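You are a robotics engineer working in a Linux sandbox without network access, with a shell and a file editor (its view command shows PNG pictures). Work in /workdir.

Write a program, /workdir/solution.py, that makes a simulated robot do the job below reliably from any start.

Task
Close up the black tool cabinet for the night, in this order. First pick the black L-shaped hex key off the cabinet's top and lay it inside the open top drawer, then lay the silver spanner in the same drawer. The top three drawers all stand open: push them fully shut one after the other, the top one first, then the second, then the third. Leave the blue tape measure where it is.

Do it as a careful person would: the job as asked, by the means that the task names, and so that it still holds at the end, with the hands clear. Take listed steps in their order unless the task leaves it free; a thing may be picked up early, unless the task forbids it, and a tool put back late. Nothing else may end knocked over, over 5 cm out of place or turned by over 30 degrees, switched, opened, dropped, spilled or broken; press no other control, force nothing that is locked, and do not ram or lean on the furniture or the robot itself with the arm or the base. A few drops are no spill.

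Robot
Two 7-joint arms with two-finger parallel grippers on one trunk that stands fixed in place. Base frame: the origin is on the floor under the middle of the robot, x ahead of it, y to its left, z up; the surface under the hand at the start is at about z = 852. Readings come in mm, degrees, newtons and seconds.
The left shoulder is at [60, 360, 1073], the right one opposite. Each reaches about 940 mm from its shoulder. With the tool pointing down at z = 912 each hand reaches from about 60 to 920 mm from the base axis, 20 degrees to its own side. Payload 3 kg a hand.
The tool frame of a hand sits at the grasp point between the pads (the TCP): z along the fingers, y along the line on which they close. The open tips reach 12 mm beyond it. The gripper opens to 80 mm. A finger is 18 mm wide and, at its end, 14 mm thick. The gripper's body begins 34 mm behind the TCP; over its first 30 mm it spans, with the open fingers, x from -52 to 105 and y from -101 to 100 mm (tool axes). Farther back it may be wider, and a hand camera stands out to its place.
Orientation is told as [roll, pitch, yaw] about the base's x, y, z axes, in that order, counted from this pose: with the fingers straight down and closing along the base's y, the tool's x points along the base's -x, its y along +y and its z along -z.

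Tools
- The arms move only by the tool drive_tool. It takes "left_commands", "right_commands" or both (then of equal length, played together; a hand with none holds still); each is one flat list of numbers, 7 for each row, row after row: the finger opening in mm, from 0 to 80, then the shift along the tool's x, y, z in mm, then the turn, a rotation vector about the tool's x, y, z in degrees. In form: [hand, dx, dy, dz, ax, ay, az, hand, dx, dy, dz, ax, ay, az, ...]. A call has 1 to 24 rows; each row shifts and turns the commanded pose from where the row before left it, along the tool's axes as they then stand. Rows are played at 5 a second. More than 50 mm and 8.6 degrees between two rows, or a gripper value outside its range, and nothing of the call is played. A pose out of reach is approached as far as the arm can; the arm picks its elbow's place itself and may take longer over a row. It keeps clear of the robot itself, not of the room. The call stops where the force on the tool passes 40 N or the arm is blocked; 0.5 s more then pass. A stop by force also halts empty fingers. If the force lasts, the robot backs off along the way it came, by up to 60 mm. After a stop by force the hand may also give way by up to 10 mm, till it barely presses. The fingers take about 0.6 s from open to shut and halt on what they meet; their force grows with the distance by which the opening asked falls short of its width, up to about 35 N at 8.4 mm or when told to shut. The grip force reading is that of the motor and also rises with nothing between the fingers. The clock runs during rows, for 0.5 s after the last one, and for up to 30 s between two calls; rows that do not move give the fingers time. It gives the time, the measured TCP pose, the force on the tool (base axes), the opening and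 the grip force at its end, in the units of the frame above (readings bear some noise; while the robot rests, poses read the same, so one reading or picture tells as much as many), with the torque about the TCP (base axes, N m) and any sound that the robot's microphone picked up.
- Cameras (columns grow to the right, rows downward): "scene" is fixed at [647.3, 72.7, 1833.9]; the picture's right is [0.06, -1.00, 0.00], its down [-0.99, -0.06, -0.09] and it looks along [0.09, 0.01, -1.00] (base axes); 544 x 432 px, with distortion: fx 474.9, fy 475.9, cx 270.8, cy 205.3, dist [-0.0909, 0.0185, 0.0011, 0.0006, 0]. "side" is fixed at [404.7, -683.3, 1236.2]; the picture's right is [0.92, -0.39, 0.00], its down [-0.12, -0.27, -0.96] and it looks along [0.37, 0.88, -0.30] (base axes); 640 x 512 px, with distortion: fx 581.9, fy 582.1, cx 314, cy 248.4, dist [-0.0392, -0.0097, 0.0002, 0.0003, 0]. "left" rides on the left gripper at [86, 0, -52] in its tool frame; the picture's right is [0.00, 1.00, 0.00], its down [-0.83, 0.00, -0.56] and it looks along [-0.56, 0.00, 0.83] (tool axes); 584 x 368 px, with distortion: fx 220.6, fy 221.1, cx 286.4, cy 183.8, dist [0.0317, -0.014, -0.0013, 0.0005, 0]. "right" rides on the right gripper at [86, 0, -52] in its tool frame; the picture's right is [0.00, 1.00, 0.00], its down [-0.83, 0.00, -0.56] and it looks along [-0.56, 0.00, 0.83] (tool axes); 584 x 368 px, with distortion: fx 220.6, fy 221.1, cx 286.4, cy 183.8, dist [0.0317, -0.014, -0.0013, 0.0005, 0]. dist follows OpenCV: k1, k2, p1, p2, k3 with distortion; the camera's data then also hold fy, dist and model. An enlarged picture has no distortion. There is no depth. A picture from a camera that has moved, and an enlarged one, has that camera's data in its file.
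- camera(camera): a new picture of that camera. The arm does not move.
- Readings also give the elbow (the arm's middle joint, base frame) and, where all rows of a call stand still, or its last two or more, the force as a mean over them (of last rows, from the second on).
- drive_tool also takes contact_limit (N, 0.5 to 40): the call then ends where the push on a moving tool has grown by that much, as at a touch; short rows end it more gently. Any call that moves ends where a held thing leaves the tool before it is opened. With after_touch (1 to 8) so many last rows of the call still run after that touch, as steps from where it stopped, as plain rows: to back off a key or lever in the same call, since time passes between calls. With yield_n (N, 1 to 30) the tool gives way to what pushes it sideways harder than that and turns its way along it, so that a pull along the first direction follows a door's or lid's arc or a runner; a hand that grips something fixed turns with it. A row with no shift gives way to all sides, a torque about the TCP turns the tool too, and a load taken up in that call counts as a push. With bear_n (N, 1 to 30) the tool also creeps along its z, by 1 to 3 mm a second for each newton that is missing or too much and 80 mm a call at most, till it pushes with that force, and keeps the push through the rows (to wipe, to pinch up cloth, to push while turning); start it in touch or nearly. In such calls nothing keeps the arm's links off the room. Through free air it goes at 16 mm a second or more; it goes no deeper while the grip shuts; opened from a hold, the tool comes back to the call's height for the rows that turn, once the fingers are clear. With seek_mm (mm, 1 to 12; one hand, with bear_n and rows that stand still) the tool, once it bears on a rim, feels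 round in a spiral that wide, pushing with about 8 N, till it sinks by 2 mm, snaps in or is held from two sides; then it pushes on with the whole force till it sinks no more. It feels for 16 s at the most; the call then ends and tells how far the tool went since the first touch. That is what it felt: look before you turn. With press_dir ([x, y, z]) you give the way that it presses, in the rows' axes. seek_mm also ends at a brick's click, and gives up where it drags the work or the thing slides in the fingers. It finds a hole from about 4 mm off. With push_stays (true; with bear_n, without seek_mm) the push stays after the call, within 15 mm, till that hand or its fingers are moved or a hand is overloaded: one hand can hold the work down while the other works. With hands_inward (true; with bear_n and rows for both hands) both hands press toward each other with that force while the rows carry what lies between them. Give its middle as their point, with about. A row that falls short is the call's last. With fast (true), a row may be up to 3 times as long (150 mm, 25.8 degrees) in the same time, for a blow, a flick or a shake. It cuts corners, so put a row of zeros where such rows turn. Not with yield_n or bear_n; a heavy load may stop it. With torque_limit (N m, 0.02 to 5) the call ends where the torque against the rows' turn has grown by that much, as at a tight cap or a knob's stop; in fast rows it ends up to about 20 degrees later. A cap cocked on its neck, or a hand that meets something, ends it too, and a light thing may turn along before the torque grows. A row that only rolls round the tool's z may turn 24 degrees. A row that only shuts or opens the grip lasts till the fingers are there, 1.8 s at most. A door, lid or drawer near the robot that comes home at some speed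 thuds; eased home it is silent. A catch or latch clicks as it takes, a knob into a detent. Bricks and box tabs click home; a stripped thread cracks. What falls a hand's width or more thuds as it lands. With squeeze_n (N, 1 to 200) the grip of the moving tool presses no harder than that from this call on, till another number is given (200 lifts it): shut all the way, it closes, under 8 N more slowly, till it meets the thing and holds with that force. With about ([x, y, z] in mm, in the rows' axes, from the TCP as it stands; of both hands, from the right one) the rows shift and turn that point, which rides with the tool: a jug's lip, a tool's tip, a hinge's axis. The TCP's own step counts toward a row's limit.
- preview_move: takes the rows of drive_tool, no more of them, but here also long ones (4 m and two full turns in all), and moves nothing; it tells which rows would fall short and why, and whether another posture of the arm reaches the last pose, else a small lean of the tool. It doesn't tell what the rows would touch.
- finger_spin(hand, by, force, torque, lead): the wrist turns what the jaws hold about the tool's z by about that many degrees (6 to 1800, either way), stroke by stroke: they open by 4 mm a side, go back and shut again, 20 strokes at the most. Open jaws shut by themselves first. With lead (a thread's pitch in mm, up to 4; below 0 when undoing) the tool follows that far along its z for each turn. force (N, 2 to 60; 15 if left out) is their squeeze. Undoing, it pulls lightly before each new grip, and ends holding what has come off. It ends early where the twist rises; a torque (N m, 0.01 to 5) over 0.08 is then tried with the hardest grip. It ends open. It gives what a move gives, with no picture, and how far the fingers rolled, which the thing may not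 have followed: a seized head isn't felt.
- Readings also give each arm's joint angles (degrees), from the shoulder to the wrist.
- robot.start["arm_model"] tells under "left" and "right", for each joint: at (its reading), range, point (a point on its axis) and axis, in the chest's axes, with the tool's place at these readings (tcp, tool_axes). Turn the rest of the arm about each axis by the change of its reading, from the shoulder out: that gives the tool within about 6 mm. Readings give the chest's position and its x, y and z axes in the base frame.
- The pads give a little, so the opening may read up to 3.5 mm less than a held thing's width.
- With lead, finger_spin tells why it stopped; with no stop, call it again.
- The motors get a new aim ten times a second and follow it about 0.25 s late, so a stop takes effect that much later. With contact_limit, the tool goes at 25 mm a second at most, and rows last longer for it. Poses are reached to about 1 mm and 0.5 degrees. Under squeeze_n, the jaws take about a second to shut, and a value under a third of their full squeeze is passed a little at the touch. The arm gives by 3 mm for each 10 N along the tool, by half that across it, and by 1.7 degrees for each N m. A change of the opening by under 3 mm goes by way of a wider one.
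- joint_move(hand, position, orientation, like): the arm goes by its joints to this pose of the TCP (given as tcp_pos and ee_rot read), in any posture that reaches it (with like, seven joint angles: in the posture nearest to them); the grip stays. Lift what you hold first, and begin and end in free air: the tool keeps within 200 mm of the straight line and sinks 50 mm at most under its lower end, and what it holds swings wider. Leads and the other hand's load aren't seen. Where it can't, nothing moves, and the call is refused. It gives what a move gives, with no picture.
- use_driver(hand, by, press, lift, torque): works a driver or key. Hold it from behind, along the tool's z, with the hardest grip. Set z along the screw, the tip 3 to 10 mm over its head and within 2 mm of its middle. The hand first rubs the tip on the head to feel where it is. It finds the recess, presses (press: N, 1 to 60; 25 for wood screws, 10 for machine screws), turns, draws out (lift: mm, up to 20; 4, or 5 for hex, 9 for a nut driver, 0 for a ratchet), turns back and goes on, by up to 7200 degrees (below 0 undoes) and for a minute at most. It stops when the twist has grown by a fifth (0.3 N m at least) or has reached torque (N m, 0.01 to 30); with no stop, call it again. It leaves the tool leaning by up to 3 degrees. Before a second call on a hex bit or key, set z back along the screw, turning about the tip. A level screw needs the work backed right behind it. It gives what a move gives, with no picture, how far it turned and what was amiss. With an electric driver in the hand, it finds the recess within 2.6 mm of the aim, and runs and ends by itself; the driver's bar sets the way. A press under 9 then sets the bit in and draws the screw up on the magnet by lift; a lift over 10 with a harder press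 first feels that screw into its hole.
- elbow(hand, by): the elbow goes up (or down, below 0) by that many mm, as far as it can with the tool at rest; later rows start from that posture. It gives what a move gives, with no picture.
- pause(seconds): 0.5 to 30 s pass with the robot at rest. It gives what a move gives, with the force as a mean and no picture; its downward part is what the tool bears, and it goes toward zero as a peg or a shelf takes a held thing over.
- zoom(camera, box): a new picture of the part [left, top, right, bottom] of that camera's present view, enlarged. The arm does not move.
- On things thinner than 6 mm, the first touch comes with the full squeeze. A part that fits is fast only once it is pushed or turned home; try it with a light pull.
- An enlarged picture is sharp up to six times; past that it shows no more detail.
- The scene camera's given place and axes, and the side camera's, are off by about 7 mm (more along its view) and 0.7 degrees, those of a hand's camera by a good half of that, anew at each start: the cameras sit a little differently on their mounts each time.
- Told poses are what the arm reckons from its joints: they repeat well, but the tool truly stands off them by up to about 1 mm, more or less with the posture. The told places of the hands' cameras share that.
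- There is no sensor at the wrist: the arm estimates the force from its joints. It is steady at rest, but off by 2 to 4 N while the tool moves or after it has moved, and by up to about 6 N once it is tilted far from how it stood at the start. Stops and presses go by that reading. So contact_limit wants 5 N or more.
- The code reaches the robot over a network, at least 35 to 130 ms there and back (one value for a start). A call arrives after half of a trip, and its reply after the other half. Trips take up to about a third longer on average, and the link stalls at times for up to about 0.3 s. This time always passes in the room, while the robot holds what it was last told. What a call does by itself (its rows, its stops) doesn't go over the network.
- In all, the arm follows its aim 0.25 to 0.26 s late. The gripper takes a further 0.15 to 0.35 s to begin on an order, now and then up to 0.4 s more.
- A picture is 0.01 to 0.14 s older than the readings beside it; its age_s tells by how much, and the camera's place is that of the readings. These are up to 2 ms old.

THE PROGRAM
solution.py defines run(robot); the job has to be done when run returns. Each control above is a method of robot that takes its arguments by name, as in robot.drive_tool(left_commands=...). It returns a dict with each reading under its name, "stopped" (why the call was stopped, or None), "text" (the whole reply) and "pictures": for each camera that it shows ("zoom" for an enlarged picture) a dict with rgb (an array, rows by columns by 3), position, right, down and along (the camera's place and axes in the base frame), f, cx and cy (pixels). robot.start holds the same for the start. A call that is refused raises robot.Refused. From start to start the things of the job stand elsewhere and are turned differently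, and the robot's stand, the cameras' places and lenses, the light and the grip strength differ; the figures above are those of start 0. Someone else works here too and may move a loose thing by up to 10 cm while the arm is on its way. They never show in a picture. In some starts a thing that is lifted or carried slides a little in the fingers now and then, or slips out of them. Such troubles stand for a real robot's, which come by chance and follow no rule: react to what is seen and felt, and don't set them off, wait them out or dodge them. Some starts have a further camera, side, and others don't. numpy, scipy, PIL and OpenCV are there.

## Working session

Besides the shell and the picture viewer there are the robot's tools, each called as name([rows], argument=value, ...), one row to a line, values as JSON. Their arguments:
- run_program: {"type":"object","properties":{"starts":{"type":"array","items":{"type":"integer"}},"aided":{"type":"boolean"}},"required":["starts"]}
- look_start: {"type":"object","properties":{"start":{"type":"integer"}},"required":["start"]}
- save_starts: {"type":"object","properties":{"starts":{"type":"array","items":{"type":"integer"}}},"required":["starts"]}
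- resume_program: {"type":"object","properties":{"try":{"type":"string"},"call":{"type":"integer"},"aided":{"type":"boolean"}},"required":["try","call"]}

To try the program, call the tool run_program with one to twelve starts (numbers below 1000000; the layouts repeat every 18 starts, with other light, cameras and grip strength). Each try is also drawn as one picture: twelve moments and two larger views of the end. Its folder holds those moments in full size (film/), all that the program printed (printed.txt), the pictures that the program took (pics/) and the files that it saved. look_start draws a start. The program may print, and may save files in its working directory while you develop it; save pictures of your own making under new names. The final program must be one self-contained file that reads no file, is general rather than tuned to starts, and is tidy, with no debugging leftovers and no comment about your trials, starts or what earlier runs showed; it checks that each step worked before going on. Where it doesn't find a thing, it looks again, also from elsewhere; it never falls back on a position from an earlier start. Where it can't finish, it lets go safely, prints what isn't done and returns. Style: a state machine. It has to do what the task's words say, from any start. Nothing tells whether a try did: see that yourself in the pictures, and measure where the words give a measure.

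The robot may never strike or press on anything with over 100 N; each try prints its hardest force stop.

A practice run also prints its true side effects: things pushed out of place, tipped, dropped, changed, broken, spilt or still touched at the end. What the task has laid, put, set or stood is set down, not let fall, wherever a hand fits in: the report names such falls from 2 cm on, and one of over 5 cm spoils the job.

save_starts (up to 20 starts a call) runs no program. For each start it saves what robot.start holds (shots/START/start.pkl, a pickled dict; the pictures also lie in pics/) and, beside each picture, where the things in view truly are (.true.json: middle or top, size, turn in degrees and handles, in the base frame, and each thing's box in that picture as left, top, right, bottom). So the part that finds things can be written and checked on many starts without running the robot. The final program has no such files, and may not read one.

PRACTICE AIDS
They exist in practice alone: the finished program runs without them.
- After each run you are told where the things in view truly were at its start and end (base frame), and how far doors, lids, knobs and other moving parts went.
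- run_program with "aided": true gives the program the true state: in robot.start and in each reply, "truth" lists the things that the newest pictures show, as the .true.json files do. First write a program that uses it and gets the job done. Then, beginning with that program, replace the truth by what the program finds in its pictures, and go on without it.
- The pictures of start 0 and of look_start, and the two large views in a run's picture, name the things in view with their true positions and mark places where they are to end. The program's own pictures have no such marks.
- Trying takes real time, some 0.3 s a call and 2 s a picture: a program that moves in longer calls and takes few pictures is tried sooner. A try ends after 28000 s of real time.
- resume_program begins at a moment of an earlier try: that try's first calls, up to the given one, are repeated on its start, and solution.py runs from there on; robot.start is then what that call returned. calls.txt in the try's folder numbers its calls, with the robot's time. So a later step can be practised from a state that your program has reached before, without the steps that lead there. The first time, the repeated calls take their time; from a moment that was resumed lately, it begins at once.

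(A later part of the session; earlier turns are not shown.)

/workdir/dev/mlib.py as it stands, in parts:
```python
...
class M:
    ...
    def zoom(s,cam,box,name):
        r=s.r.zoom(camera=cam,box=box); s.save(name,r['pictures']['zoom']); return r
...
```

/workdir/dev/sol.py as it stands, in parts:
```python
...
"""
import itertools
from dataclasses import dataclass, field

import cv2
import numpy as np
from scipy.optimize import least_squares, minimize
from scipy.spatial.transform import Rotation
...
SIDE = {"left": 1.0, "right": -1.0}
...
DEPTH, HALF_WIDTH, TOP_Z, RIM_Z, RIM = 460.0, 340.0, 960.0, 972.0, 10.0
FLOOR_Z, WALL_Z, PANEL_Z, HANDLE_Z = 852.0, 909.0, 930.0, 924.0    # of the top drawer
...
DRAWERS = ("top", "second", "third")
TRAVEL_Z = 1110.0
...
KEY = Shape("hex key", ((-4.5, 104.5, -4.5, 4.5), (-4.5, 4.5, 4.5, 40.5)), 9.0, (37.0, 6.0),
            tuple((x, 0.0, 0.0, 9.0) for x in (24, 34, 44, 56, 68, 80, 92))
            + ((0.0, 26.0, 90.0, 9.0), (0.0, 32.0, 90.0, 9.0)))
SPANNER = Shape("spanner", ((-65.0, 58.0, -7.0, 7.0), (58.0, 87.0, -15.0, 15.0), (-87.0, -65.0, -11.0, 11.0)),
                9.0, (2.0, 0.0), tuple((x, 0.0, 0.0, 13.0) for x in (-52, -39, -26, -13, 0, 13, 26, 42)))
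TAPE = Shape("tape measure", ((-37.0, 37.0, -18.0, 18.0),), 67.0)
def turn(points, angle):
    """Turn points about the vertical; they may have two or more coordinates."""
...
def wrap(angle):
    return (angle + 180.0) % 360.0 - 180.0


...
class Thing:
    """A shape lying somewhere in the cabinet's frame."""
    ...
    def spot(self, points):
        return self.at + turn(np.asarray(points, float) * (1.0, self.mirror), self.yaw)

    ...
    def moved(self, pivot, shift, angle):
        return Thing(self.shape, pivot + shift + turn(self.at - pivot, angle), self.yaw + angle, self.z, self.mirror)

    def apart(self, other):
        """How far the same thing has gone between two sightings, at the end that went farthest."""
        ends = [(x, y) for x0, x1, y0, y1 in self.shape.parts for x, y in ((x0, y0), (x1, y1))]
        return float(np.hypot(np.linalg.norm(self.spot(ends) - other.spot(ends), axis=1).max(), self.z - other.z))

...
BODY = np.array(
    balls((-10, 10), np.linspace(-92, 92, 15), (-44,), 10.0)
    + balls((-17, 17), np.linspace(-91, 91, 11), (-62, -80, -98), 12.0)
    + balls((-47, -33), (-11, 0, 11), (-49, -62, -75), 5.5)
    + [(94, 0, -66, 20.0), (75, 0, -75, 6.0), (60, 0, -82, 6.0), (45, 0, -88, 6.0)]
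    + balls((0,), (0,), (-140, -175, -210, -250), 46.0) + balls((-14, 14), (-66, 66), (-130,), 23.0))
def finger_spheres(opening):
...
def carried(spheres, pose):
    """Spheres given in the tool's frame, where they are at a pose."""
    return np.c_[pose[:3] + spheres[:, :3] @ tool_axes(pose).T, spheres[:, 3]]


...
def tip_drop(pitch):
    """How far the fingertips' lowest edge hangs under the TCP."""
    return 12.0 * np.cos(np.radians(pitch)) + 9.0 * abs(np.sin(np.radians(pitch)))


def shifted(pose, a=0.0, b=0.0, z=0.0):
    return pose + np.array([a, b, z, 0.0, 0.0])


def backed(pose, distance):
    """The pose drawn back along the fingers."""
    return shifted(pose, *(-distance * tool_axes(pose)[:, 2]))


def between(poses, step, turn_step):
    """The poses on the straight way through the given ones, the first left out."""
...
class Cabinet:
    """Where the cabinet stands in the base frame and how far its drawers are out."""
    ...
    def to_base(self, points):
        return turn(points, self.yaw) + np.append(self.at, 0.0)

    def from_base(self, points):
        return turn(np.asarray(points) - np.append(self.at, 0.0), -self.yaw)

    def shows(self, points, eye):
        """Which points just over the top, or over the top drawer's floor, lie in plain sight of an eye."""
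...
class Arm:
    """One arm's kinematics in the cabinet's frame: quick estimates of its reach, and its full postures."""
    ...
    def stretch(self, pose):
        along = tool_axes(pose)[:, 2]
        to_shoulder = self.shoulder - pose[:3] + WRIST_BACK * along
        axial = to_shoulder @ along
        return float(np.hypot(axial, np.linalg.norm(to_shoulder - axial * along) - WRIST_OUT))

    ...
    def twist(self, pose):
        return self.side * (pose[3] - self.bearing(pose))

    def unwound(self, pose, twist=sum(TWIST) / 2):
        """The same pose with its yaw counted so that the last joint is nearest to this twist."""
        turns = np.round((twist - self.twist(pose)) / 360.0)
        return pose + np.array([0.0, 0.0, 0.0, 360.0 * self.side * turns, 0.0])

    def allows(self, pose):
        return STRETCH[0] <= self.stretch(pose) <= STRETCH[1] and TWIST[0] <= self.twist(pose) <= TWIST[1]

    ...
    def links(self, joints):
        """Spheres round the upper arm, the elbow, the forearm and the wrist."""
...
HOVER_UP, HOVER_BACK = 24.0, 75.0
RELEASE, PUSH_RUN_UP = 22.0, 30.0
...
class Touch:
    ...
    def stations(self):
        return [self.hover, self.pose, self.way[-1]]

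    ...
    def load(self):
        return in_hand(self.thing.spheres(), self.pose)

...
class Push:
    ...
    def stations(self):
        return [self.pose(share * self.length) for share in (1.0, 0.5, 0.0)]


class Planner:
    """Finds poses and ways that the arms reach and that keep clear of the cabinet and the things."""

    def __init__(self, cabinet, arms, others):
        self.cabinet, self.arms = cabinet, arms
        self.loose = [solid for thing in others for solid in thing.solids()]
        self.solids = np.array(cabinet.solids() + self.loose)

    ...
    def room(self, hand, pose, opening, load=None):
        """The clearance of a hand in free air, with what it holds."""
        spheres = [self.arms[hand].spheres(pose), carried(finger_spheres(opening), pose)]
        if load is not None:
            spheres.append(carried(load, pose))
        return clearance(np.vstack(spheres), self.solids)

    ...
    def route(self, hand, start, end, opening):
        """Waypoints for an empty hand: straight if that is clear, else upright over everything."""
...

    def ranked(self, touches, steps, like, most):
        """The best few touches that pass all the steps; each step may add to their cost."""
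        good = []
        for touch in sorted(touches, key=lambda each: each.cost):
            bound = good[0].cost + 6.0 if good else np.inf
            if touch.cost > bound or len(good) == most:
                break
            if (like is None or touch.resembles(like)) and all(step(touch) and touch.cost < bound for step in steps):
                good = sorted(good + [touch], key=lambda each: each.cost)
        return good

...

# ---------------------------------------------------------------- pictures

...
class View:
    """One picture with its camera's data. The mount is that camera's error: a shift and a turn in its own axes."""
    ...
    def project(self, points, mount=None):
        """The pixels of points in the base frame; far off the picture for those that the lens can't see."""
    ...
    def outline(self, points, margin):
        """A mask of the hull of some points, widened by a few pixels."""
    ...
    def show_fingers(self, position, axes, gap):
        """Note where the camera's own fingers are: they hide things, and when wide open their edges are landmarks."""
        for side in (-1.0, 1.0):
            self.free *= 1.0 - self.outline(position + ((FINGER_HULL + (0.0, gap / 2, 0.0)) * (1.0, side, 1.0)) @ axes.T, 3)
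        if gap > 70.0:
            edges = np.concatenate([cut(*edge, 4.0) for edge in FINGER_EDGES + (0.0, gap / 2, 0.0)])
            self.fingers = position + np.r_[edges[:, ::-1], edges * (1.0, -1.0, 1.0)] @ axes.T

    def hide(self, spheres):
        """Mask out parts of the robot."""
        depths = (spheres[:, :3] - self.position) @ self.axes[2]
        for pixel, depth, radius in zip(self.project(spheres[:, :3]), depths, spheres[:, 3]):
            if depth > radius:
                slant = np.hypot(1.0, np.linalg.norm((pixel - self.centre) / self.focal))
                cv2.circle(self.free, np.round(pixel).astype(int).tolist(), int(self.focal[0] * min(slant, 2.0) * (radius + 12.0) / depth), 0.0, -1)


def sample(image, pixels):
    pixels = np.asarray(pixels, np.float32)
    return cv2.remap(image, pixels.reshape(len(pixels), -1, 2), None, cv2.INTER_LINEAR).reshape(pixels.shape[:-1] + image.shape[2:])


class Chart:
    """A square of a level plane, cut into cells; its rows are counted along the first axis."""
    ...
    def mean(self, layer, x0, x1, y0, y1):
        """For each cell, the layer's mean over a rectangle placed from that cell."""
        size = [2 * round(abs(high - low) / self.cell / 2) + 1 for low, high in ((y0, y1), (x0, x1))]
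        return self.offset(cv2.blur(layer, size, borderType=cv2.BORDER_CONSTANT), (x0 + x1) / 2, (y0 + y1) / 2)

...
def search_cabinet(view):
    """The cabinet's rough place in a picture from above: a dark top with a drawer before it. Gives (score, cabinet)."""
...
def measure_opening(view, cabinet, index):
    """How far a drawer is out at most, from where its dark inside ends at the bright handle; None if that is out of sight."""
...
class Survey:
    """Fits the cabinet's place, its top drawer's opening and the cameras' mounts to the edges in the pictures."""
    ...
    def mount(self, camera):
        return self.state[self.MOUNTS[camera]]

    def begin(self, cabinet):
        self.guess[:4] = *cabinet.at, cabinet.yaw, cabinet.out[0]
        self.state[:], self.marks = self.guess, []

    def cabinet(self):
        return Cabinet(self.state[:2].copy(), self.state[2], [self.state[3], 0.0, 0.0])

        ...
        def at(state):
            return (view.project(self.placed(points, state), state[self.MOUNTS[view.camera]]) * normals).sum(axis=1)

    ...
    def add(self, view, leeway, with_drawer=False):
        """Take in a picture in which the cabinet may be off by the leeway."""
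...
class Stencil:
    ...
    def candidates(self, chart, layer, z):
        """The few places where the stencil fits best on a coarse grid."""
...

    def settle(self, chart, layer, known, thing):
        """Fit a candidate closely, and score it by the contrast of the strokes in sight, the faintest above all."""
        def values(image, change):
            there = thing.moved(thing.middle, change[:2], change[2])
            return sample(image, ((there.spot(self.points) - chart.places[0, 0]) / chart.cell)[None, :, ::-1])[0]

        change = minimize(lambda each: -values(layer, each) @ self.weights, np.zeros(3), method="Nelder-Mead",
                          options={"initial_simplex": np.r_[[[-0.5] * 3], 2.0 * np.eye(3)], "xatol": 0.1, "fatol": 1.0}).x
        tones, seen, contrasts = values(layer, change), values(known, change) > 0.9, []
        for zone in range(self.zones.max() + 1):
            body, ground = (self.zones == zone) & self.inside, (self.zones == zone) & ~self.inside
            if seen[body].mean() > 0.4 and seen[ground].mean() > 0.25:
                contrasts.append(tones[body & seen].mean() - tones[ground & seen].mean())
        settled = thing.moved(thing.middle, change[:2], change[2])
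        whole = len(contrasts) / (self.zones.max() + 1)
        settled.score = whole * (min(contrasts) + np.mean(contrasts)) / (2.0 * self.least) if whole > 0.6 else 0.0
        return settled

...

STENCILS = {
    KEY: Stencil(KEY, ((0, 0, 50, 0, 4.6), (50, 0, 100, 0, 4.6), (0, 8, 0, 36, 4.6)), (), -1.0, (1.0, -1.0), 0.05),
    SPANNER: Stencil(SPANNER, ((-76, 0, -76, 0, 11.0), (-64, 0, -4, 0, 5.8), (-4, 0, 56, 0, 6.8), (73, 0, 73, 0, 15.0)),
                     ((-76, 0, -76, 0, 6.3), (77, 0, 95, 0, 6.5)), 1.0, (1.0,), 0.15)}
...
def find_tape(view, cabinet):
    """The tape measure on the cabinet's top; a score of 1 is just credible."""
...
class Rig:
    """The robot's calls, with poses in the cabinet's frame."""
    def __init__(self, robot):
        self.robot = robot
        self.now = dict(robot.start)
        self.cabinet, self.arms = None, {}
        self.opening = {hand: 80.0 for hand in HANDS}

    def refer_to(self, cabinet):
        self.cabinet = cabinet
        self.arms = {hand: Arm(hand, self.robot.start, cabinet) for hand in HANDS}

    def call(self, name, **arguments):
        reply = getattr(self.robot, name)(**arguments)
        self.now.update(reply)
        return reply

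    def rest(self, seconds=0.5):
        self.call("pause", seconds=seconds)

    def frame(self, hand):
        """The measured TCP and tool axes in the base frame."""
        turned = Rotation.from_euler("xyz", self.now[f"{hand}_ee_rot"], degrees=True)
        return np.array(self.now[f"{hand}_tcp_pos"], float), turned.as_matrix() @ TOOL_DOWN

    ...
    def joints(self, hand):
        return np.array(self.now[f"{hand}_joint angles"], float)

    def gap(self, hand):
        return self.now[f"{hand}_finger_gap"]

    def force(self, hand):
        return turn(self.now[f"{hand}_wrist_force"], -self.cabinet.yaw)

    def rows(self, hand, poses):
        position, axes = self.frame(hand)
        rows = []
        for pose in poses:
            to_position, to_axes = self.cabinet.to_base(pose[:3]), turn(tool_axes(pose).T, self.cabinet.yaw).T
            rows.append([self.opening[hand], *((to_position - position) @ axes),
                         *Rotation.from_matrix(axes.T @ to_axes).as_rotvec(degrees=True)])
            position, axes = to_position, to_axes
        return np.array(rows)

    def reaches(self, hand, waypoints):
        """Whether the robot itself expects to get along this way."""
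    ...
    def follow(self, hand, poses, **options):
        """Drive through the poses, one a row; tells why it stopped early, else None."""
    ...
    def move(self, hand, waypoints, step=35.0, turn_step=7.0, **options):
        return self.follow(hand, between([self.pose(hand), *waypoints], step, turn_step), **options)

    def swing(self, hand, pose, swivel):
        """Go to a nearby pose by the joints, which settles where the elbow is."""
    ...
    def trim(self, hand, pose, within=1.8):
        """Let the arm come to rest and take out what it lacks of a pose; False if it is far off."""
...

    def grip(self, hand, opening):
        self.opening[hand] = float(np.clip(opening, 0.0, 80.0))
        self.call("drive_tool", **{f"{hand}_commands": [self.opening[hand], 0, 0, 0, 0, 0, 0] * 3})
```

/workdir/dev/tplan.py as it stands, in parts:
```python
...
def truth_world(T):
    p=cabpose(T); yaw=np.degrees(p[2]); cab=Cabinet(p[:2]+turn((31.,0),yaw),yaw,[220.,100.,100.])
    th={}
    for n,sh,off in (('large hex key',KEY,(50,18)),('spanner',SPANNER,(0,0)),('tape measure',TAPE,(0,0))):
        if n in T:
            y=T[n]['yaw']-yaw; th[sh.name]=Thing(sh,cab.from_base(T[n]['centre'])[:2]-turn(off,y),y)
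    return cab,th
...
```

```bash
cd /workdir/dev; python3 - <<'E'
p='src/00_head.py'; s=open(p).read()
s=s.replace("import itertools\nfrom dataclasses import dataclass, field\n","import copy\nimport itertools\nfrom collections import Counter\nfrom dataclasses import dataclass, field\nfrom enum import Enum, auto\n").replace("least_squares, minimize","minimize")
open(p,'w').write(s)

p='src/20_plan.py'; s=open(p).read()
s=s.replace('''    def __init__(self, cabinet, arms, others):
        self.cabinet, self.arms = cabinet, arms
''','''    def __init__(self, cabinet, arms, others, failed=()):
        self.cabinet, self.arms, self.failed = cabinet, arms, failed
''')
s=s.replace('''            if (like is None or touch.resembles(like)) and all(step(touch) and touch.cost < bound for step in steps):
''','''            wanted = (like is None or touch.resembles(like)) and not any(touch.resembles(other) for other in self.failed)
            if wanted and all(step(touch) and touch.cost < bound for step in steps):
''')
s=s.replace('''        return [self.pose(share * self.length) for share in (1.0, 0.5, 0.0)]
''','''        return [self.pose(share * self.length) for share in (1.0, 0.5, 0.0)]

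    def resembles(self, other):
        return self.hand == other.hand and abs(self.b - other.b) < 75.0
''')
s=s.replace('''    def ranked(self, touches''','''    def hops(self, hand, start, waypoints, swivel):
        """A way in short steps, each with a swivel that keeps the elbow clear; the last has the given one."""
        poses = between([start, *waypoints], 120.0, 35.0)
        return [(pose, (self.elbow(hand, [pose]) or (swivel,))[0]) for pose in poses[:-1]] + [(poses[-1], swivel)]

    def stands(self, poses):
        """Of some poses (hand, pose), those that are well in reach and clear, with their swivels, easiest first."""
        found = []
        for hand, pose in poses:
            arm = self.arms[hand]
            pose = arm.unwound(pose)
            elbow = arm.allows(pose) and self.room(hand, pose, 80.0) > 40.0 and self.elbow(hand, [pose])
            if elbow:
                found.append((elbow[1] + 0.02 * abs(arm.stretch(pose) - 550.0) + 0.02 * abs(arm.twist(pose)), hand, pose, elbow[0]))
        return [stand[1:] for stand in sorted(found, key=lambda each: each[0])]

    def parking(self, hand):
        """A pose before the shoulder, as far to the side as the room allows."""
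        arm = self.arms[hand]
        for angle in arm.ahead + arm.side * np.array([30.0, 15.0, 0.0]):
            pose = np.array([*(arm.shoulder + turn((340.0, 0.0, 130.0), angle)), angle, 0.0])
            if self.room(hand, pose, 80.0) > 80.0:
                break
        return pose

    def ranked(self, touches''')
open(p,'w').write(s)

p='src/30_view.py'; s=open(p).read()
s=s.replace('''    def hide(self, spheres):''','''    def without(self, cabinet, things):
        """The same view with these things masked out."""
        view = copy.copy(self)
        for part in (part for thing in things for part in thing.corners().reshape(-1, 8, 3)):
            view.free = view.free * (1.0 - self.outline(cabinet.to_base(part), 3))
        return view

    def hide(self, spheres):''')
open(p,'w').write(s)

p='src/34_things.py'; s=open(p).read()
old=s[s.index("    def settle("):s.index("STENCILS = {")]
new='''    def settle(self, chart, layer, known, thing, needed):
        """Fit a candidate closely, and score it by the contrast of its strokes, the faintest above all.

        Gives None unless the needed share of the strokes is in sight.
        """
        def values(image, change):
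            there = thing.moved(thing.middle, change[:2], change[2])
            return sample(image, ((there.spot(self.points) - chart.places[0, 0]) / chart.cell)[None, :, ::-1])[0]

        def misfit(change):
            return 1e-3 * self.least * (change @ change) - values(layer, change) @ weights

        weights = self.weights * values(known, np.zeros(3))
        change = minimize(misfit, np.zeros(3), method="Nelder-Mead",
                          options={"initial_simplex": np.r_[[[-0.5] * 3], 2.0 * np.eye(3)], "xatol": 0.1, "fatol": 1.0}).x
        tones, seen, contrasts = values(layer, change), values(known, change) > 0.9, []
        for zone in range(self.zones.max() + 1):
            body, ground = (self.zones == zone) & self.inside, (self.zones == zone) & ~self.inside
            if seen[body].mean() > 0.4 and seen[ground].mean() > 0.25:
                contrasts.append(tones[body & seen].mean() - tones[ground & seen].mean())
        share = len(contrasts) / (self.zones.max() + 1)
        if share < needed:
            return None
        settled = thing.moved(thing.middle, change[:2], change[2])
        settled.score = share ** (2.0 * needed) * (min(contrasts) + np.mean(contrasts)) / (2.0 * self.least)
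        return settled

    def layers(self, view, cabinet, chart, z):
        """By how much each cell of a surface differs from the ground in the thing's way, and which cells are in sight."""
        points = chart.points(z + 5.0)
        pixels = view.project(cabinet.to_base(points))
        known = ((sample(view.free, pixels) > 0.99) & cabinet.shows(points, cabinet.from_base(view.position))).astype(np.float32)
        light = np.log(sample(cv2.GaussianBlur(view.grey, (0, 0), 0.7), pixels) + 6.0)
        filled = np.where(known > 0.0, light, cv2.blur(light * known, (61, 61)) / (cv2.blur(known, (61, 61)) + 1e-3))
        ground = cv2.medianBlur(np.clip(60.0 * (filled - 1.5), 0.0, 255.0).astype(np.uint8), 51 if self.tone > 0 else 27) / 60.0 + 1.5
        return (np.clip(self.tone * (light - ground), 0.0, 0.7 if self.tone > 0 else 0.4) * known).astype(np.float32), known

    def find(self, view, cabinet, z, middle, reach):
        """The best match on a surface round a place, or None; a score of 1 is just credible."""
        chart = Chart(middle, reach, 1.0)
        layer, known = self.layers(view, cabinet, chart, z)
        if known.sum() < 2000.0:
            return None
        matches = (self.settle(chart, layer, known, thing, 0.6) for thing in self.candidates(chart, layer, z))
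        return max(filter(None, matches), key=lambda thing: thing.score, default=None)

    def has_left(self, view, cabinet, thing):
        """Whether a picture shows that the thing no longer lies where it did."""
        chart = Chart(thing.middle, 125.0, 1.0)
        there = self.settle(chart, *self.layers(view, cabinet, chart, thing.z), thing, 0.2)
        return there is not None and (there.score < 1.0 or there.apart(thing) > 6.0)


'''
s=s.replace(old,new)
open(p,'w').write(s)

p='src/40_rig.py'; s=open(p).read()
s=s.replace('''        self.cabinet, self.arms = None, {}
        self.opening = {hand: 80.0 for hand in HANDS}
''','''        self.opening = {hand: 80.0 for hand in HANDS}
        self.refer_to(Cabinet(np.zeros(2), 0.0))
''')
s=s.replace('''    def rows(self, hand, poses):''','''    def spheres(self, hand):
        """The whole arm as it stands, in the base frame."""
        spheres = np.r_[self.arms[hand].links(self.joints(hand)), carried(np.r_[BODY, finger_spheres(self.gap(hand))], self.pose(hand))]
        return np.c_[self.cabinet.to_base(spheres[:, :3]), spheres[:, 3]]

    def rows(self, hand, poses):''')
s=s.replace('''    def grip(self, hand, opening):
        self.opening[hand] = float(np.clip(opening, 0.0, 80.0))
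        self.call("drive_tool", **{f"{hand}_commands": [self.opening[hand], 0, 0, 0, 0, 0, 0] * 3})

''','''    def grip(self, hand, opening):
        if opening != self.opening[hand]:
            self.opening[hand] = float(opening)
            self.call("drive_tool", **{f"{hand}_commands": [self.opening[hand], 0, 0, 0, 0, 0, 0] * 3})

    def touch_down(self, hand, pose):
        """Lower the hand gently till it touches something; gives its height over the pose then."""
        if not self.move(hand, [shifted(pose, z=4.0)], step=4.0, contact_limit=8.0):
            self.move(hand, [shifted(pose, z=-6.0)], step=0.7, contact_limit=5.0)
        self.rest()
        return self.pose(hand)[2] - pose[2]

''')
open(p,'w').write(s)
E
cat > src/45_eyes.py <<'E'
class Eyes:
    """Takes pictures and keeps what they showed: the cabinet's place and where the things lie."""

    def __init__(self, rig):
        self.rig, self.survey, self.things = rig, Survey(), {}
        self.scene = self.view("scene", rig.robot.start["pictures"]["scene"])

    def view(self, camera, picture):
        view = View(camera, picture, self.survey.mount(camera))
        for hand in HANDS:
            if hand == camera:
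                view.show_fingers(*self.rig.frame(hand), self.rig.gap(hand))
            else:
                view.hide(self.rig.spheres(hand))
        return view

    def look(self, camera):
        return self.view(camera, self.rig.robot.camera(camera=camera)["pictures"][camera])

    def close_up(self, a0, a1, z):
        """The scene camera's enlarged picture of a stretch of the cabinet, over its whole width."""
        corners = np.array([(a, b, z) for a in (a0, a1) for b in (-HALF_WIDTH, HALF_WIDTH)])
        pixels = np.clip(self.scene.project(self.rig.cabinet.to_base(corners)), 0.0, self.scene.grey.shape[::-1])
        low, high = pixels.min(axis=0).astype(int), pixels.max(axis=0).astype(int)
        if (high - low).min() < 40:
            return self.look("scene")
        return self.view("scene", self.rig.robot.zoom(camera="scene", box=[*low.tolist(), *high.tolist()])["pictures"]["zoom"])

    def measure(self, view, leeway, with_drawer=False):
        """Refine the cabinet's place from a picture."""
        self.survey.add(view.without(self.rig.cabinet, self.things.values()), leeway, with_drawer)
        self.rig.refer_to(self.survey.cabinet())

    def others(self, shape):
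        return [thing for thing in self.things.values() if thing.shape is not shape]

    def scan(self, view, wanted, z, middle, reach):
        """Search a surface round a place for a thing, and note any others that show; tells whether it is there."""
        cabinet = self.rig.cabinet
        if z == TOP_Z:
            tape, old = find_tape(view, cabinet), self.things.get(TAPE)
            if tape and tape.score > (1.3 if old else 1.0) and (not old or np.linalg.norm(tape.at - old.at) > 30.0):
                self.things[TAPE] = tape
        found = False
        for shape in (SPANNER, KEY):
            old = self.things.get(shape)
            if shape is wanted or not old or old.z == z:
                brighter = [thing for thing in self.others(shape) if thing.shape is not KEY]
                thing = STENCILS[shape].find(view.without(cabinet, brighter), cabinet, z, middle, reach)
                if thing and thing.score > (1.0 if shape is wanted else 1.6):
                    self.things[shape], found = thing, found or shape is wanted
        return found


E
cat > src/50_job.py <<'E'
# ---------------------------------------------------------------- the job

class State(Enum):
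    LOCATE = auto()        # find the cabinet from above
    SURVEY = auto()        # measure it closely with a hand's camera
    SEEK = auto()          # find the next thing
    APPROACH = auto()      # plan how to take it, and go over it
    AIM = auto()           # look at it again and come down to just above it
    SLIDE = auto()         # draw it to where the fingers can take it
    PINCH = auto()         # take hold of it
    CARRY = auto()         # lift it and bring it over the drawer
    RECOVER = auto()       # look where it went after it slipped
    LAY = auto()           # set it down and let go
    CONFIRM = auto()       # see that it lies in the drawer
    SHUT = auto()          # push the next drawer home
    INSPECT = auto()       # withdraw and see that all is shut
    GIVE_UP = auto()
    END = auto()


class Job:
    """The state machine. Each state has a method of its name, which returns the next state."""

    VISITS = {State.LOCATE: 3, State.SURVEY: 3, State.SEEK: 8, State.SHUT: 4, State.INSPECT: 3}

    def __init__(self, robot):
        self.rig = Rig(robot)
        self.eyes = Eyes(self.rig)
        self.to_lay, self.to_shut = [KEY, SPANNER], [0, 1, 2]
        self.at_work, self.touch, self.failed = set(HANDS), None, []
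        self.visits, self.misses, self.doubted = Counter(), 0, None

    def run(self):
        state = State.LOCATE
        while state is not State.END:
            self.visits[state] += 1
            if self.visits[state] > self.VISITS.get(state, 14):
                state = State.GIVE_UP
            try:
                state = getattr(self, state.name.lower())()
            except self.rig.robot.Refused as refusal:
                print("The robot refused a call:", refusal)
                state = State.END if state is State.GIVE_UP else State.GIVE_UP
        left = ([f"the {shape.name} isn't laid in the drawer" for shape in self.to_lay]
                + [f"the {DRAWERS[index]} drawer isn't shut" for index in self.to_shut])
        print("Not done: " + "; ".join(left) + "." if left else "Done: both tools lie in the top drawer and the drawers are shut.")

    # ------------------------------------------------------------ shared steps

    def planner(self, without=None):
        return Planner(self.rig.cabinet, self.rig.arms, self.eyes.others(without), self.failed)

    def next_step(self):
        self.touch, self.failed, self.misses = None, [], 0
        self.visits = Counter({State.INSPECT: self.visits[State.INSPECT]})
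        if self.to_lay:
            return State.APPROACH if self.to_lay[0] in self.eyes.things else State.SEEK
        return State.SHUT if self.to_shut else State.INSPECT

    def glide(self, hand, waypoints, swivel):
        """Go along a way by the joints; tells why it stopped early, else None."""
        for pose, lean in self.planner().hops(hand, self.rig.pose(hand), waypoints, swivel):
            stopped = self.rig.swing(hand, pose, lean)
            if stopped:
                return stopped
        return None

    def park(self, hands):
        for hand in sorted(self.at_work & set(hands)):
            planner = self.planner()
            pose = planner.parking(hand)
            way = planner.route(hand, self.rig.pose(hand), pose, self.rig.opening[hand])
            if not self.glide(hand, way, (planner.elbow(hand, [pose]) or (0.0,))[0]):
                self.at_work.discard(hand)
            self.rig.rest()

    def travel(self, hand, pose, swivel, opening):
        """Bring an empty hand to a pose, with the other one out of its way; tells whether it got there."""
        self.park(set(HANDS) - {hand})
        self.at_work.add(hand)
        way = self.planner().route(hand, self.rig.pose(hand), pose, max(opening, self.rig.opening[hand]))
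        self.rig.grip(hand, min(opening, self.rig.opening[hand]))
        stopped = self.glide(hand, way, swivel)
        self.rig.grip(hand, opening)
        return not stopped and self.rig.trim(hand, pose)

    def withdraw(self, hand):
        """Lift the empty hand off the surface under it, and open it for a clear view."""
        lifted = shifted(self.rig.pose(hand), z=HOVER_UP)
        self.rig.move(hand, [lifted, backed(lifted, HOVER_BACK)], step=12.0)
        self.rig.grip(hand, 80.0)
        self.rig.rest()

    def choose(self, like=None):
        """A pinch for the next thing if there is one, else a slide; one like the given touch is preferred."""
        thing = self.eyes.things[self.to_lay[0]]
        planner = self.planner(without=thing.shape)
        for options in (planner.picks, planner.slides)[:2 if thing.z == TOP_Z else 1]:
            touches = (like and options(thing, like)) or options(thing)
            if touches:
                return touches[0]
        return None

    def holding(self):
        return self.touch.width - 5.0 < self.rig.gap(self.touch.hand) < self.touch.width + 4.0

    # ------------------------------------------------------------ finding the cabinet and the things

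    def locate(self):
        self.rig.refer_to(search_cabinet(self.eyes.scene)[1])
        self.park(HANDS)
        self.eyes.scene = view = self.eyes.look("scene")
        score, cabinet = search_cabinet(view)
        cabinet.out[0] = measure_opening(view, cabinet, 0)
        if score < 2.5 or cabinet.out[0] is None:
            return State.LOCATE
        self.eyes.survey.begin(cabinet)
        self.eyes.measure(view, 20.0, with_drawer=True)
        return State.SURVEY

    def survey(self):
        """Look back over the front rim at the drawer."""
        stands = self.planner().stands((hand, np.array([a, b, TRAVEL_Z, -SIDE[hand] * yaw, 0.0]))
                                       for hand in HANDS for a, yaw in ((20.0, 150.0), (40.0, 120.0)) for b in (-180.0, -60.0, 60.0, 180.0))
        for hand, pose, swivel in stands[self.visits[State.SURVEY] - 1:][:1]:
            if self.travel(hand, pose, swivel, 80.0):
                self.eyes.measure(self.eyes.look(hand), 25.0, with_drawer=True)
                if self.eyes.survey.doubt[3] < 2.0:
                    return State.SEEK
        return State.SURVEY

    def seek(self):
        """Search the whole top and the drawer: from above and, where that didn't serve, with a hand's camera."""
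        wanted, out = self.to_lay[0], self.rig.cabinet.out[0]
        surfaces = ((TOP_Z, 0.0, DEPTH), (FLOOR_Z, -out, 0.0))
        self.misses += 1
        if self.misses % 2:
            self.park(HANDS)
            for z, a0, a1 in surfaces:
                if self.eyes.scan(self.eyes.close_up(a0, a1, z), wanted, z, ((a0 + a1) / 2, 0.0), HALF_WIDTH):
                    return State.APPROACH
            return State.SEEK
        for a, b in ((0.0, 0.0), (0.0, 190.0), (140.0, 190.0), (140.0, 0.0), (140.0, -190.0), (0.0, -190.0), (-130.0, -130.0), (-130.0, 130.0)):
            for hand, pose, swivel in self.planner().stands((hand, np.array([a, b, TRAVEL_Z, 0.0, 0.0])) for hand in HANDS)[:1]:
                if self.travel(hand, pose, swivel, 80.0):
                    view = self.eyes.look(hand)
                    self.eyes.measure(view, 8.0)
                    if any(self.eyes.scan(view, wanted, z, (a + 30.0, b), 230.0) for z, _, _ in surfaces):
                        return State.APPROACH
        return State.SEEK

    # ------------------------------------------------------------ laying a thing in the drawer

    def approach(self):
        self.touch = touch = self.choose()
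        if touch is None:
            if self.eyes.things[self.to_lay[0]].z == FLOOR_Z:
                print(f"The {self.to_lay.pop(0).name} slipped into the drawer and lies where the hand can't take it up again.")
                return self.next_step()
            self.failed = []
            return State.SEEK
        if self.travel(touch.hand, touch.hover, touch.swivel, 80.0):
            return State.AIM
        self.failed.append(touch)
        return State.APPROACH

    def aim(self):
        hand, old = self.touch.hand, self.eyes.things[self.to_lay[0]]
        view = self.eyes.look(hand)
        self.eyes.measure(view, 8.0)
        if not self.eyes.scan(view, old.shape, old.z, old.middle, 200.0):
            return State.SEEK
        self.misses, touch = 0, self.choose(like=self.touch)
        if touch is None or not touch.resembles(self.touch):
            return State.APPROACH
        self.touch = touch
        if not self.rig.reaches(hand, [*touch.approach, *touch.way]):
            self.failed.append(touch)
            return State.APPROACH
        self.rig.grip(hand, touch.opening)
        if self.rig.move(hand, touch.approach[:3], step=12.0, turn_step=4.0) or not self.rig.trim(hand, touch.above):
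            self.failed.append(touch)
        elif self.doubted and self.doubted.apart(touch.thing) < 3.0:
            return State.PINCH if touch.width else State.SLIDE
        elif STENCILS[old.shape].has_left(self.eyes.look(hand).without(self.rig.cabinet, self.eyes.others(old.shape)), self.rig.cabinet, touch.thing):
            self.doubted = touch.thing
        else:
            return State.PINCH if touch.width else State.SLIDE
        self.rig.move(hand, [touch.hover], step=12.0)
        self.rig.grip(hand, 80.0)
        self.rig.rest()
        return State.AIM

    def slide(self):
        touch, hand = self.touch, self.touch.hand
        height = self.rig.touch_down(hand, touch.pose)
        if -5.5 < height < 4.0:
            self.rig.move(hand, [shifted(touch.pose, z=height - 1.0)])
            self.rig.move(hand, [shifted(touch.way[0], z=height - 1.0)], step=6.0, turn_step=2.0, contact_limit=20.0)
            self.rig.rest()
            end = self.rig.pose(hand)
            self.eyes.things[touch.thing.shape] = touch.thing.moved(touch.pose[:2], end[:2] - touch.pose[:2], end[3] - touch.pose[3])
        self.withdraw(hand)
        return State.AIM

    def pinch(self):
        touch, hand = self.touch, self.touch.hand
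        height = self.rig.touch_down(hand, touch.pose)
        if height < 2.8:
            self.rig.move(hand, [shifted(touch.pose, z=height + 1.0)])
            self.rig.grip(hand, 0.0)
            self.rig.rest()
            if self.holding():
                return State.CARRY
            self.rig.grip(hand, touch.opening)
        self.withdraw(hand)
        return State.AIM

    def carry(self):
        touch, hand = self.touch, self.touch.hand
        stopped = self.rig.move(hand, touch.way[:1], step=6.0)
        if not stopped and self.holding():
            stopped = self.glide(hand, touch.way[1:-1], touch.swivel)
        if not stopped and self.holding():
            self.rig.trim(hand, touch.way[-2])
        if not self.holding():
            return State.RECOVER
        return State.GIVE_UP if stopped else State.LAY

    def recover(self):
        hand, shape = self.touch.hand, self.to_lay[0]
        del self.eyes.things[shape]
        place = self.rig.pose(hand)[:2]
        self.rig.grip(hand, self.touch.width + RELEASE)
        self.withdraw(hand)
        view = self.eyes.look(hand)
        found = any(self.eyes.scan(view, shape, z, place, 230.0) for z in (TOP_Z, FLOOR_Z)[::1 if place[0] > 0.0 else -1])
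        return State.APPROACH if found else State.SEEK

    def lay(self):
        touch, hand, berth = self.touch, self.touch.hand, self.touch.way[-1]
        height = self.rig.touch_down(hand, berth)
        if not self.holding():
            return State.RECOVER
        if height > 15.0:
            self.rig.move(hand, [touch.way[-2]], step=10.0)
            return State.LAY
        self.rig.move(hand, [shifted(berth, z=height + 1.0)])
        self.rig.grip(hand, touch.width + RELEASE)
        self.rig.move(hand, [touch.way[-2]], step=10.0)
        self.rig.grip(hand, 80.0)
        self.rig.rest()
        laid = touch.thing.moved(touch.pose[:2], berth[:2] - touch.pose[:2], berth[3] - touch.pose[3])
        laid.z = FLOOR_Z
        self.eyes.things[laid.shape] = laid
        return State.CONFIRM

    def confirm(self):
        laid = self.eyes.things[self.to_lay[0]]
        if not self.eyes.scan(self.eyes.look(self.touch.hand), laid.shape, FLOOR_Z, laid.middle, 130.0):
            self.park(HANDS)
            if not self.eyes.scan(self.eyes.close_up(-self.rig.cabinet.out[0], 0.0, FLOOR_Z), laid.shape, FLOOR_Z, laid.middle, 200.0):
                return State.SEEK
        self.to_lay.pop(0)
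        return self.next_step()

    # ------------------------------------------------------------ shutting the drawers

    def shut(self):
        index, cabinet = self.to_shut[0], self.rig.cabinet
        if index or self.failed:
            out = measure_opening(self.eyes.look("scene"), cabinet, index)
            cabinet.out[index:] = [cabinet.out[index] if out is None else out] * (3 - index)
        pushes = self.planner().pushes(index, min(self.at_work, default=None))
        if not pushes:
            return State.GIVE_UP
        push, hand = pushes[0], pushes[0].hand
        self.failed.append(push)
        if not self.travel(hand, push.pose(push.length), push.swivel, 0.0) or not self.rig.reaches(hand, push.stations[1:]):
            return State.SHUT
        quick = np.linspace(push.length, 20.0, int(push.length / 15.0) + 2)[1:]
        if not self.rig.follow(hand, [push.pose(out) for out in quick], contact_limit=22.0):
            self.rig.follow(hand, [push.pose(out) for out in np.arange(18.5, -9.0, -1.25)], contact_limit=15.0)
        self.rig.rest()
        end = self.rig.pose(hand)
        left = push.pose(0.0)[0] - end[0]
        self.rig.move(hand, [shifted(end, a=-70.0)], step=12.0)
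        self.rig.rest()
        if left > 5.0:
            cabinet.out[index] = left
            return State.SHUT
        cabinet.out[self.to_shut.pop(0)] = 0.0
        return self.next_step()

    def inspect(self):
        self.park(HANDS)
        view = self.eyes.look("scene")
        self.to_shut = [index for index in range(3) if (measure_opening(view, self.rig.cabinet, index) or 0.0) > 40.0]
        return self.next_step() if self.to_shut else State.END

    def give_up(self):
        """Set down whatever is held on what is under it, and withdraw."""
        if self.touch and self.touch.width and self.rig.opening[self.touch.hand] == 0.0:
            hand = self.touch.hand
            pose = self.rig.pose(hand)
            self.rig.touch_down(hand, shifted(pose, z=FLOOR_Z + tip_drop(pose[4]) - pose[2]))
            self.rig.grip(hand, self.touch.width + RELEASE)
            self.withdraw(hand)
        self.park(HANDS)
        return State.END


def run(robot):
    Job(robot).run()
E
python3 - <<'E'
p='/workdir/dev/src/32_survey.py'; s=open(p).read()
s=s.replace("return Cabinet(self.state[:2].copy(), self.state[2], [self.state[3], 0.0, 0.0])",'''"""The cabinet as fitted; the lower drawers, which the top one hides, are taken to be as far out."""
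        return Cabinet(self.state[:2].copy(), self.state[2], [self.state[3]] * 3)''')
open(p,'w').write(s)
E
cat > harness.py <<'E'


# ======== development harness
import pickle, time, traceback
def _truth_world(T):
    t=T['top tool cabinet drawer']; yaw=T['top tool cabinet drawer inside']['yaw']+90; a=turn((1.,0),yaw)
    o=(np.array(t['handles'][0][:2])+a*t['now']+np.array(t['centre'][:2])+a*(t['now']-163)+np.array(T['top tool cabinet drawer inside']['top'][:2])+a*(t['now']-253))/3
    return Cabinet(o+31*a,yaw,[220.,100.,100.])
_NAMES={KEY:('large hex key',(50,18)),SPANNER:('spanner',(0,0)),TAPE:('tape measure',(0,0))}
def _f(v,n=1): return '['+' '.join(f'{x:.{n}f}' for x in v)+']'
class _Log:
    def __init__(s,robot):
        s.r=robot; s.start=robot.start; s.Refused=robot.Refused; s.T={}; s.pics=[]; s.tag=''; s.now=dict(robot.start); s.up(robot.start); s.n=0; s.job=None
        s.cab=_truth_world(s.T) if s.T else None
    def up(s,r):
        for t in r.get('truth',[]): s.T[t['name']]=t
    def __getattr__(s,name):
        def f(**k):
            s.n+=1
            try: r=getattr(s.r,name)(**k)
            except s.Refused as e: print(f'  #{s.n} REFUSED {name} {e}'); raise
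            s.up(r); s.now.update({a:b for a,b in r.items() if a not in('pictures','truth')})
            for c,p in r.get('pictures',{}).items():
                j=s.job
                s.pics.append(dict(tag=s.tag,cam=k.get('camera'),pic=p,now={a:b for a,b in s.now.items() if a not in('pictures','truth','arm_model')},T=dict(s.T),seen=[t['name'] for t in r.get('truth',[])],
                    state=j.eyes.survey.state.copy(),out=list(j.rig.cabinet.out),things={t.shape.name:(t.at,t.yaw,t.z,t.mirror) for t in j.eyes.things.values()}))
                print(f'  #{s.n} pic{len(s.pics)-1} {name} {k.get("camera")}')
            if name in('drive_tool','joint_move'):
                h=k.get('hand') or ('left' if 'left_commands' in k else 'right'); j=s.job; j.rig.now.update(r)
                extra=[l for l in r['text'].split('\n') if not l.startswith(('left','right','t:','chest'))]
                print(f"  #{s.n} t{r['t']:.0f} {h[0]} {'J' if name=='joint_move' else len(k[h+'_commands'])//7} p{_f(j.rig.pose(h))} F{_f(j.rig.force(h),0)} g{r[h+'_finger_gap']} q{_f(r[h+'_joint angles'],0)}",
                      ('dq'+_f(np.array(r[h+'_joint angles'])-k['like'],0)) if 'like' in k else '',r['stopped'] or '',extra or '')
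            if name=='preview_move' and 'every row' not in r['text']: print('  preview',r['text'])
            return r
        return f
def _terr(L,job,t):
    if t is None: return 'None'
    s=f'{t.shape.name} s{t.score:.1f} {_f(t.at,0)} {t.yaw:.0f} z{t.z:.0f}'
    n,off=_NAMES[t.shape]
    if n in L.T:
        r=L.T[n]; c=job.rig.cabinet; y=r['yaw']-c.yaw; r=Thing(t.shape,c.from_base(r['centre'])[:2]-turn(off,y),y)
        s+=f' err{_f(turn(t.middle-r.middle,-r.yaw))} {wrap(t.yaw-r.yaw):.1f}'
    return s
def run(robot):
    L=_Log(robot); job=L.job=Job(L)
    for st in State:
        if st is State.END: continue
        def wrapped(m=getattr(job,st.name.lower()),st=st):
            L.tag=st.name; print(f'== {st.name} t{L.now["t"]:.0f} call{L.n}'); return m()
        setattr(job,st.name.lower(),wrapped)
    m=job.eyes.measure
    def measure(*a,**k):
        m(*a,**k); c=job.rig.cabinet; S=job.eyes.survey
        print('  CAB',_f([*L.cab.from_base([*c.at,0])[:2],c.yaw-L.cab.yaw,c.out[0]-220]) if L.cab else _f([*c.at,c.yaw,c.out[0]]),'doubt',_f(S.doubt[:4]),[len(x[1]) for x in S.marks[-2:]],_f(S.mount(a[0].camera)))
    job.eyes.measure=measure
    for stc in STENCILS.values():
        def find(*a,f=stc.find): r=f(*a); print('  FIND',_terr(L,job,r)); return r
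        def has_left(*a,f=stc.has_left): r=f(*a); print('  HAS_LEFT',r,_terr(L,job,a[2])); return r
        stc.find=find; stc.has_left=has_left
    ft,mo=find_tape,measure_opening
    def _ft(*a): r=ft(*a); print('  FIND',_terr(L,job,r)); return r
    def _mo(*a): r=mo(*a); print('  OPENING',a[2],r); return r
    globals().update(find_tape=_ft,measure_opening=_mo)
    ch=job.choose
    def choose(like=None):
        t0=time.time(); g=ch(like)
        print('  PLAN',g and f"{'pick' if g.width else 'SLIDE'} {g.hand} {_f(g.pose,0)} sw{g.swivel} open{g.opening} cost{g.cost:.0f} -> {_f(g.way[-1],0)} n{len(g.way)} {time.time()-t0:.1f}s"); return g
    job.choose=choose
    td=job.rig.touch_down
    def touch_down(h,p): r=td(h,p); print(f'  TOUCH {r:.1f} F{_f(job.rig.force(h))}'); return r
    job.rig.touch_down=touch_down
    try: job.run()
    except Exception: traceback.print_exc(); print(traceback.format_exc())
    finally: pickle.dump(dict(start={a:b for a,b in robot.start.items() if a!='pictures'},pics=L.pics),open('pics.pkl','wb'))
E
cat > mkdev.sh <<'E'
#!/bin/bash
cd /workdir/dev; ./build.sh; cat sol.py harness.py > ../solution.py; python3 -c "import ast;ast.parse(open('/workdir/solution.py').read())"
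E
chmod +x mkdev.sh; ./mkdev.sh
cat > tstand.py <<'E'
from tplan import *
for s in range(18):
    d,T=load(s); cab,th=truth_world(T); cab.out=[220.]*3; arms={h:Arm(h,d,cab) for h in HANDS}; P=Planner(cab,arms,[]); t0=time.time()
    st=P.stands((hand, np.array([a, b, TRAVEL_Z, -SIDE[hand] * yaw, 0.0])) for hand in HANDS for a, yaw in ((20.0, 150.0), (40.0, 120.0)) for b in (-180.0, -60.0, 60.0, 180.0))
    print(s,round(cab.yaw),cab.at.round(),len(st),st[:1],[(P.parking(h)[3]+cab.yaw).round() for h in HANDS],f'{time.time()-t0:.1f}',
      [len(P.stands((hand, np.array([a, b, TRAVEL_Z, 0.0, 0.0])) for hand in HANDS)) for a, b in ((0.0, 0.0), (0.0, 190.0), (140.0, 190.0), (140.0, 0.0), (140.0, -190.0), (0.0, -190.0), (-130.0, -130.0), (-130.0, 130.0))])
E
python3 tstand.py
```

```text
0 45 [763.  56.] 4 [('left', array([  20.,  180., 1110., -150.,    0.]), 0.0)] [np.float64(0.0), np.float64(-30.0)] 0.0 [0, 1, 1, 0, 0, 0, 1, 2]
1 0 [729.  50.] 6 [('left', array([  40.,  180., 1110., -120.,    0.]), 0.0)] [np.float64(30.0), np.float64(-30.0)] 0.0 [1, 1, 0, 0, 0, 1, 2, 1]
2 0 [ 679. -100.] 9 [('right', array([  40., -180., 1110.,  120.,    0.]), 0.0)] [np.float64(30.0), np.float64(-30.0)] 0.0 [1, 1, 0, 0, 0, 1, 1, 2]
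3 0 [779.   0.] 0 [] [np.float64(30.0), np.float64(-30.0)] 0.0 [0, 1, 0, 0, 0, 1, 1, 1]
4 0 [679.   0.] 8 [('left', array([  40.,  180., 1110., -120.,    0.]), 0.0)] [np.float64(30.0), np.float64(-30.0)] 0.0 [2, 1, 0, 0, 0, 1, 2, 2]
5 -45 [ 480. -480.] 8 [('right', array([  40.,  180., 1110.,  120.,    0.]), 0.0)] [np.float64(30.0), np.float64(-30.0)] 0.0 [1, 1, 1, 1, 1, 1, 1, 1]
6 45 [621. 339.] 8 [('left', array([  40.,   60., 1110., -120.,    0.]), 0.0)] [np.float64(30.0), np.float64(-30.0)] 0.0 [1, 1, 1, 1, 0, 1, 1, 1]
7 -45 [ 621. -339.] 8 [('right', array([  40.,  -60., 1110.,  120.,    0.]), 0.0)] [np.float64(30.0), np.float64(-30.0)] 0.0 [1, 1, 0, 1, 1, 1, 1, 1]
8 45 [692. 268.] 6 [('left', array([  40.,   60., 1110., -120.,    0.]), 0.0)] [np.float64(15.0), np.float64(-30.0)] 0.0 [1, 1, 1, 1, 0, 0, 1, 1]
9 0 [679.   0.] 8 [('left', array([  40.,  180., 1110., -120.,    0.]), 0.0)] [np.float64(30.0), np.float64(-30.0)] 0.0 [2, 1, 0, 0, 0, 1, 2, 2]
10 0 [729. -50.] 6 [('right', array([  40., -180., 1110.,  120.,    0.]), 0.0)] [np.float64(30.0), np.float64(-30.0)] 0.0 [1, 1, 0, 0, 0, 1, 1, 2]
11 0 [679.   0.] 8 [('left', array([  40.,  180., 1110., -120.,    0.]), 0.0)] [np.float64(30.0), np.float64(-30.0)] 0.0 [2, 1, 0, 0, 0, 1, 2, 2]
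12 0 [ 679. -100.] 9 [('right', array([  40., -180., 1110.,  120.,    0.]), 0.0)] [np.float64(30.0), np.float64(-30.0)] 0.0 [1, 1, 0, 0, 0, 1, 1, 2]
13 0 [679.  50.] 10 [('left', array([  40.,  180., 1110., -120.,    0.]), 0.0)] [np.float64(30.0), np.float64(-30.0)] 0.0 [2, 1, 0, 0, 0, 1, 2, 2]
14 0 [679.   0.] 8 [('left', array([  40.,  180., 1110., -120.,    0.]), 0.0)] [np.float64(30.0), np.float64(-30.0)] 0.0 [2, 1, 0, 0, 0, 1, 2, 2]
15 0 [ 729. -150.] 5 [('right', array([  40., -180., 1110.,  120.,    0.]), 0.0)] [np.float64(30.0), np.float64(-30.0)] 0.0 [1, 1, 0, 0, 0, 1, 1, 2]
16 0 [729.   0.] 6 [('left', array([  40.,  180., 1110., -120.,    0.]), 0.0)] [np.float64(30.0), np.float64(-30.0)] 0.0 [0, 1, 0, 0, 0, 1, 2, 2]
17 -45 [ 621. -339.] 8 [('right', array([  40.,  -60., 1110.,  120.,    0.]), 0.0)] [np.float64(30.0), np.float64(-30.0)] 0.0 [1, 1, 0, 1, 1, 1, 1, 1]
```

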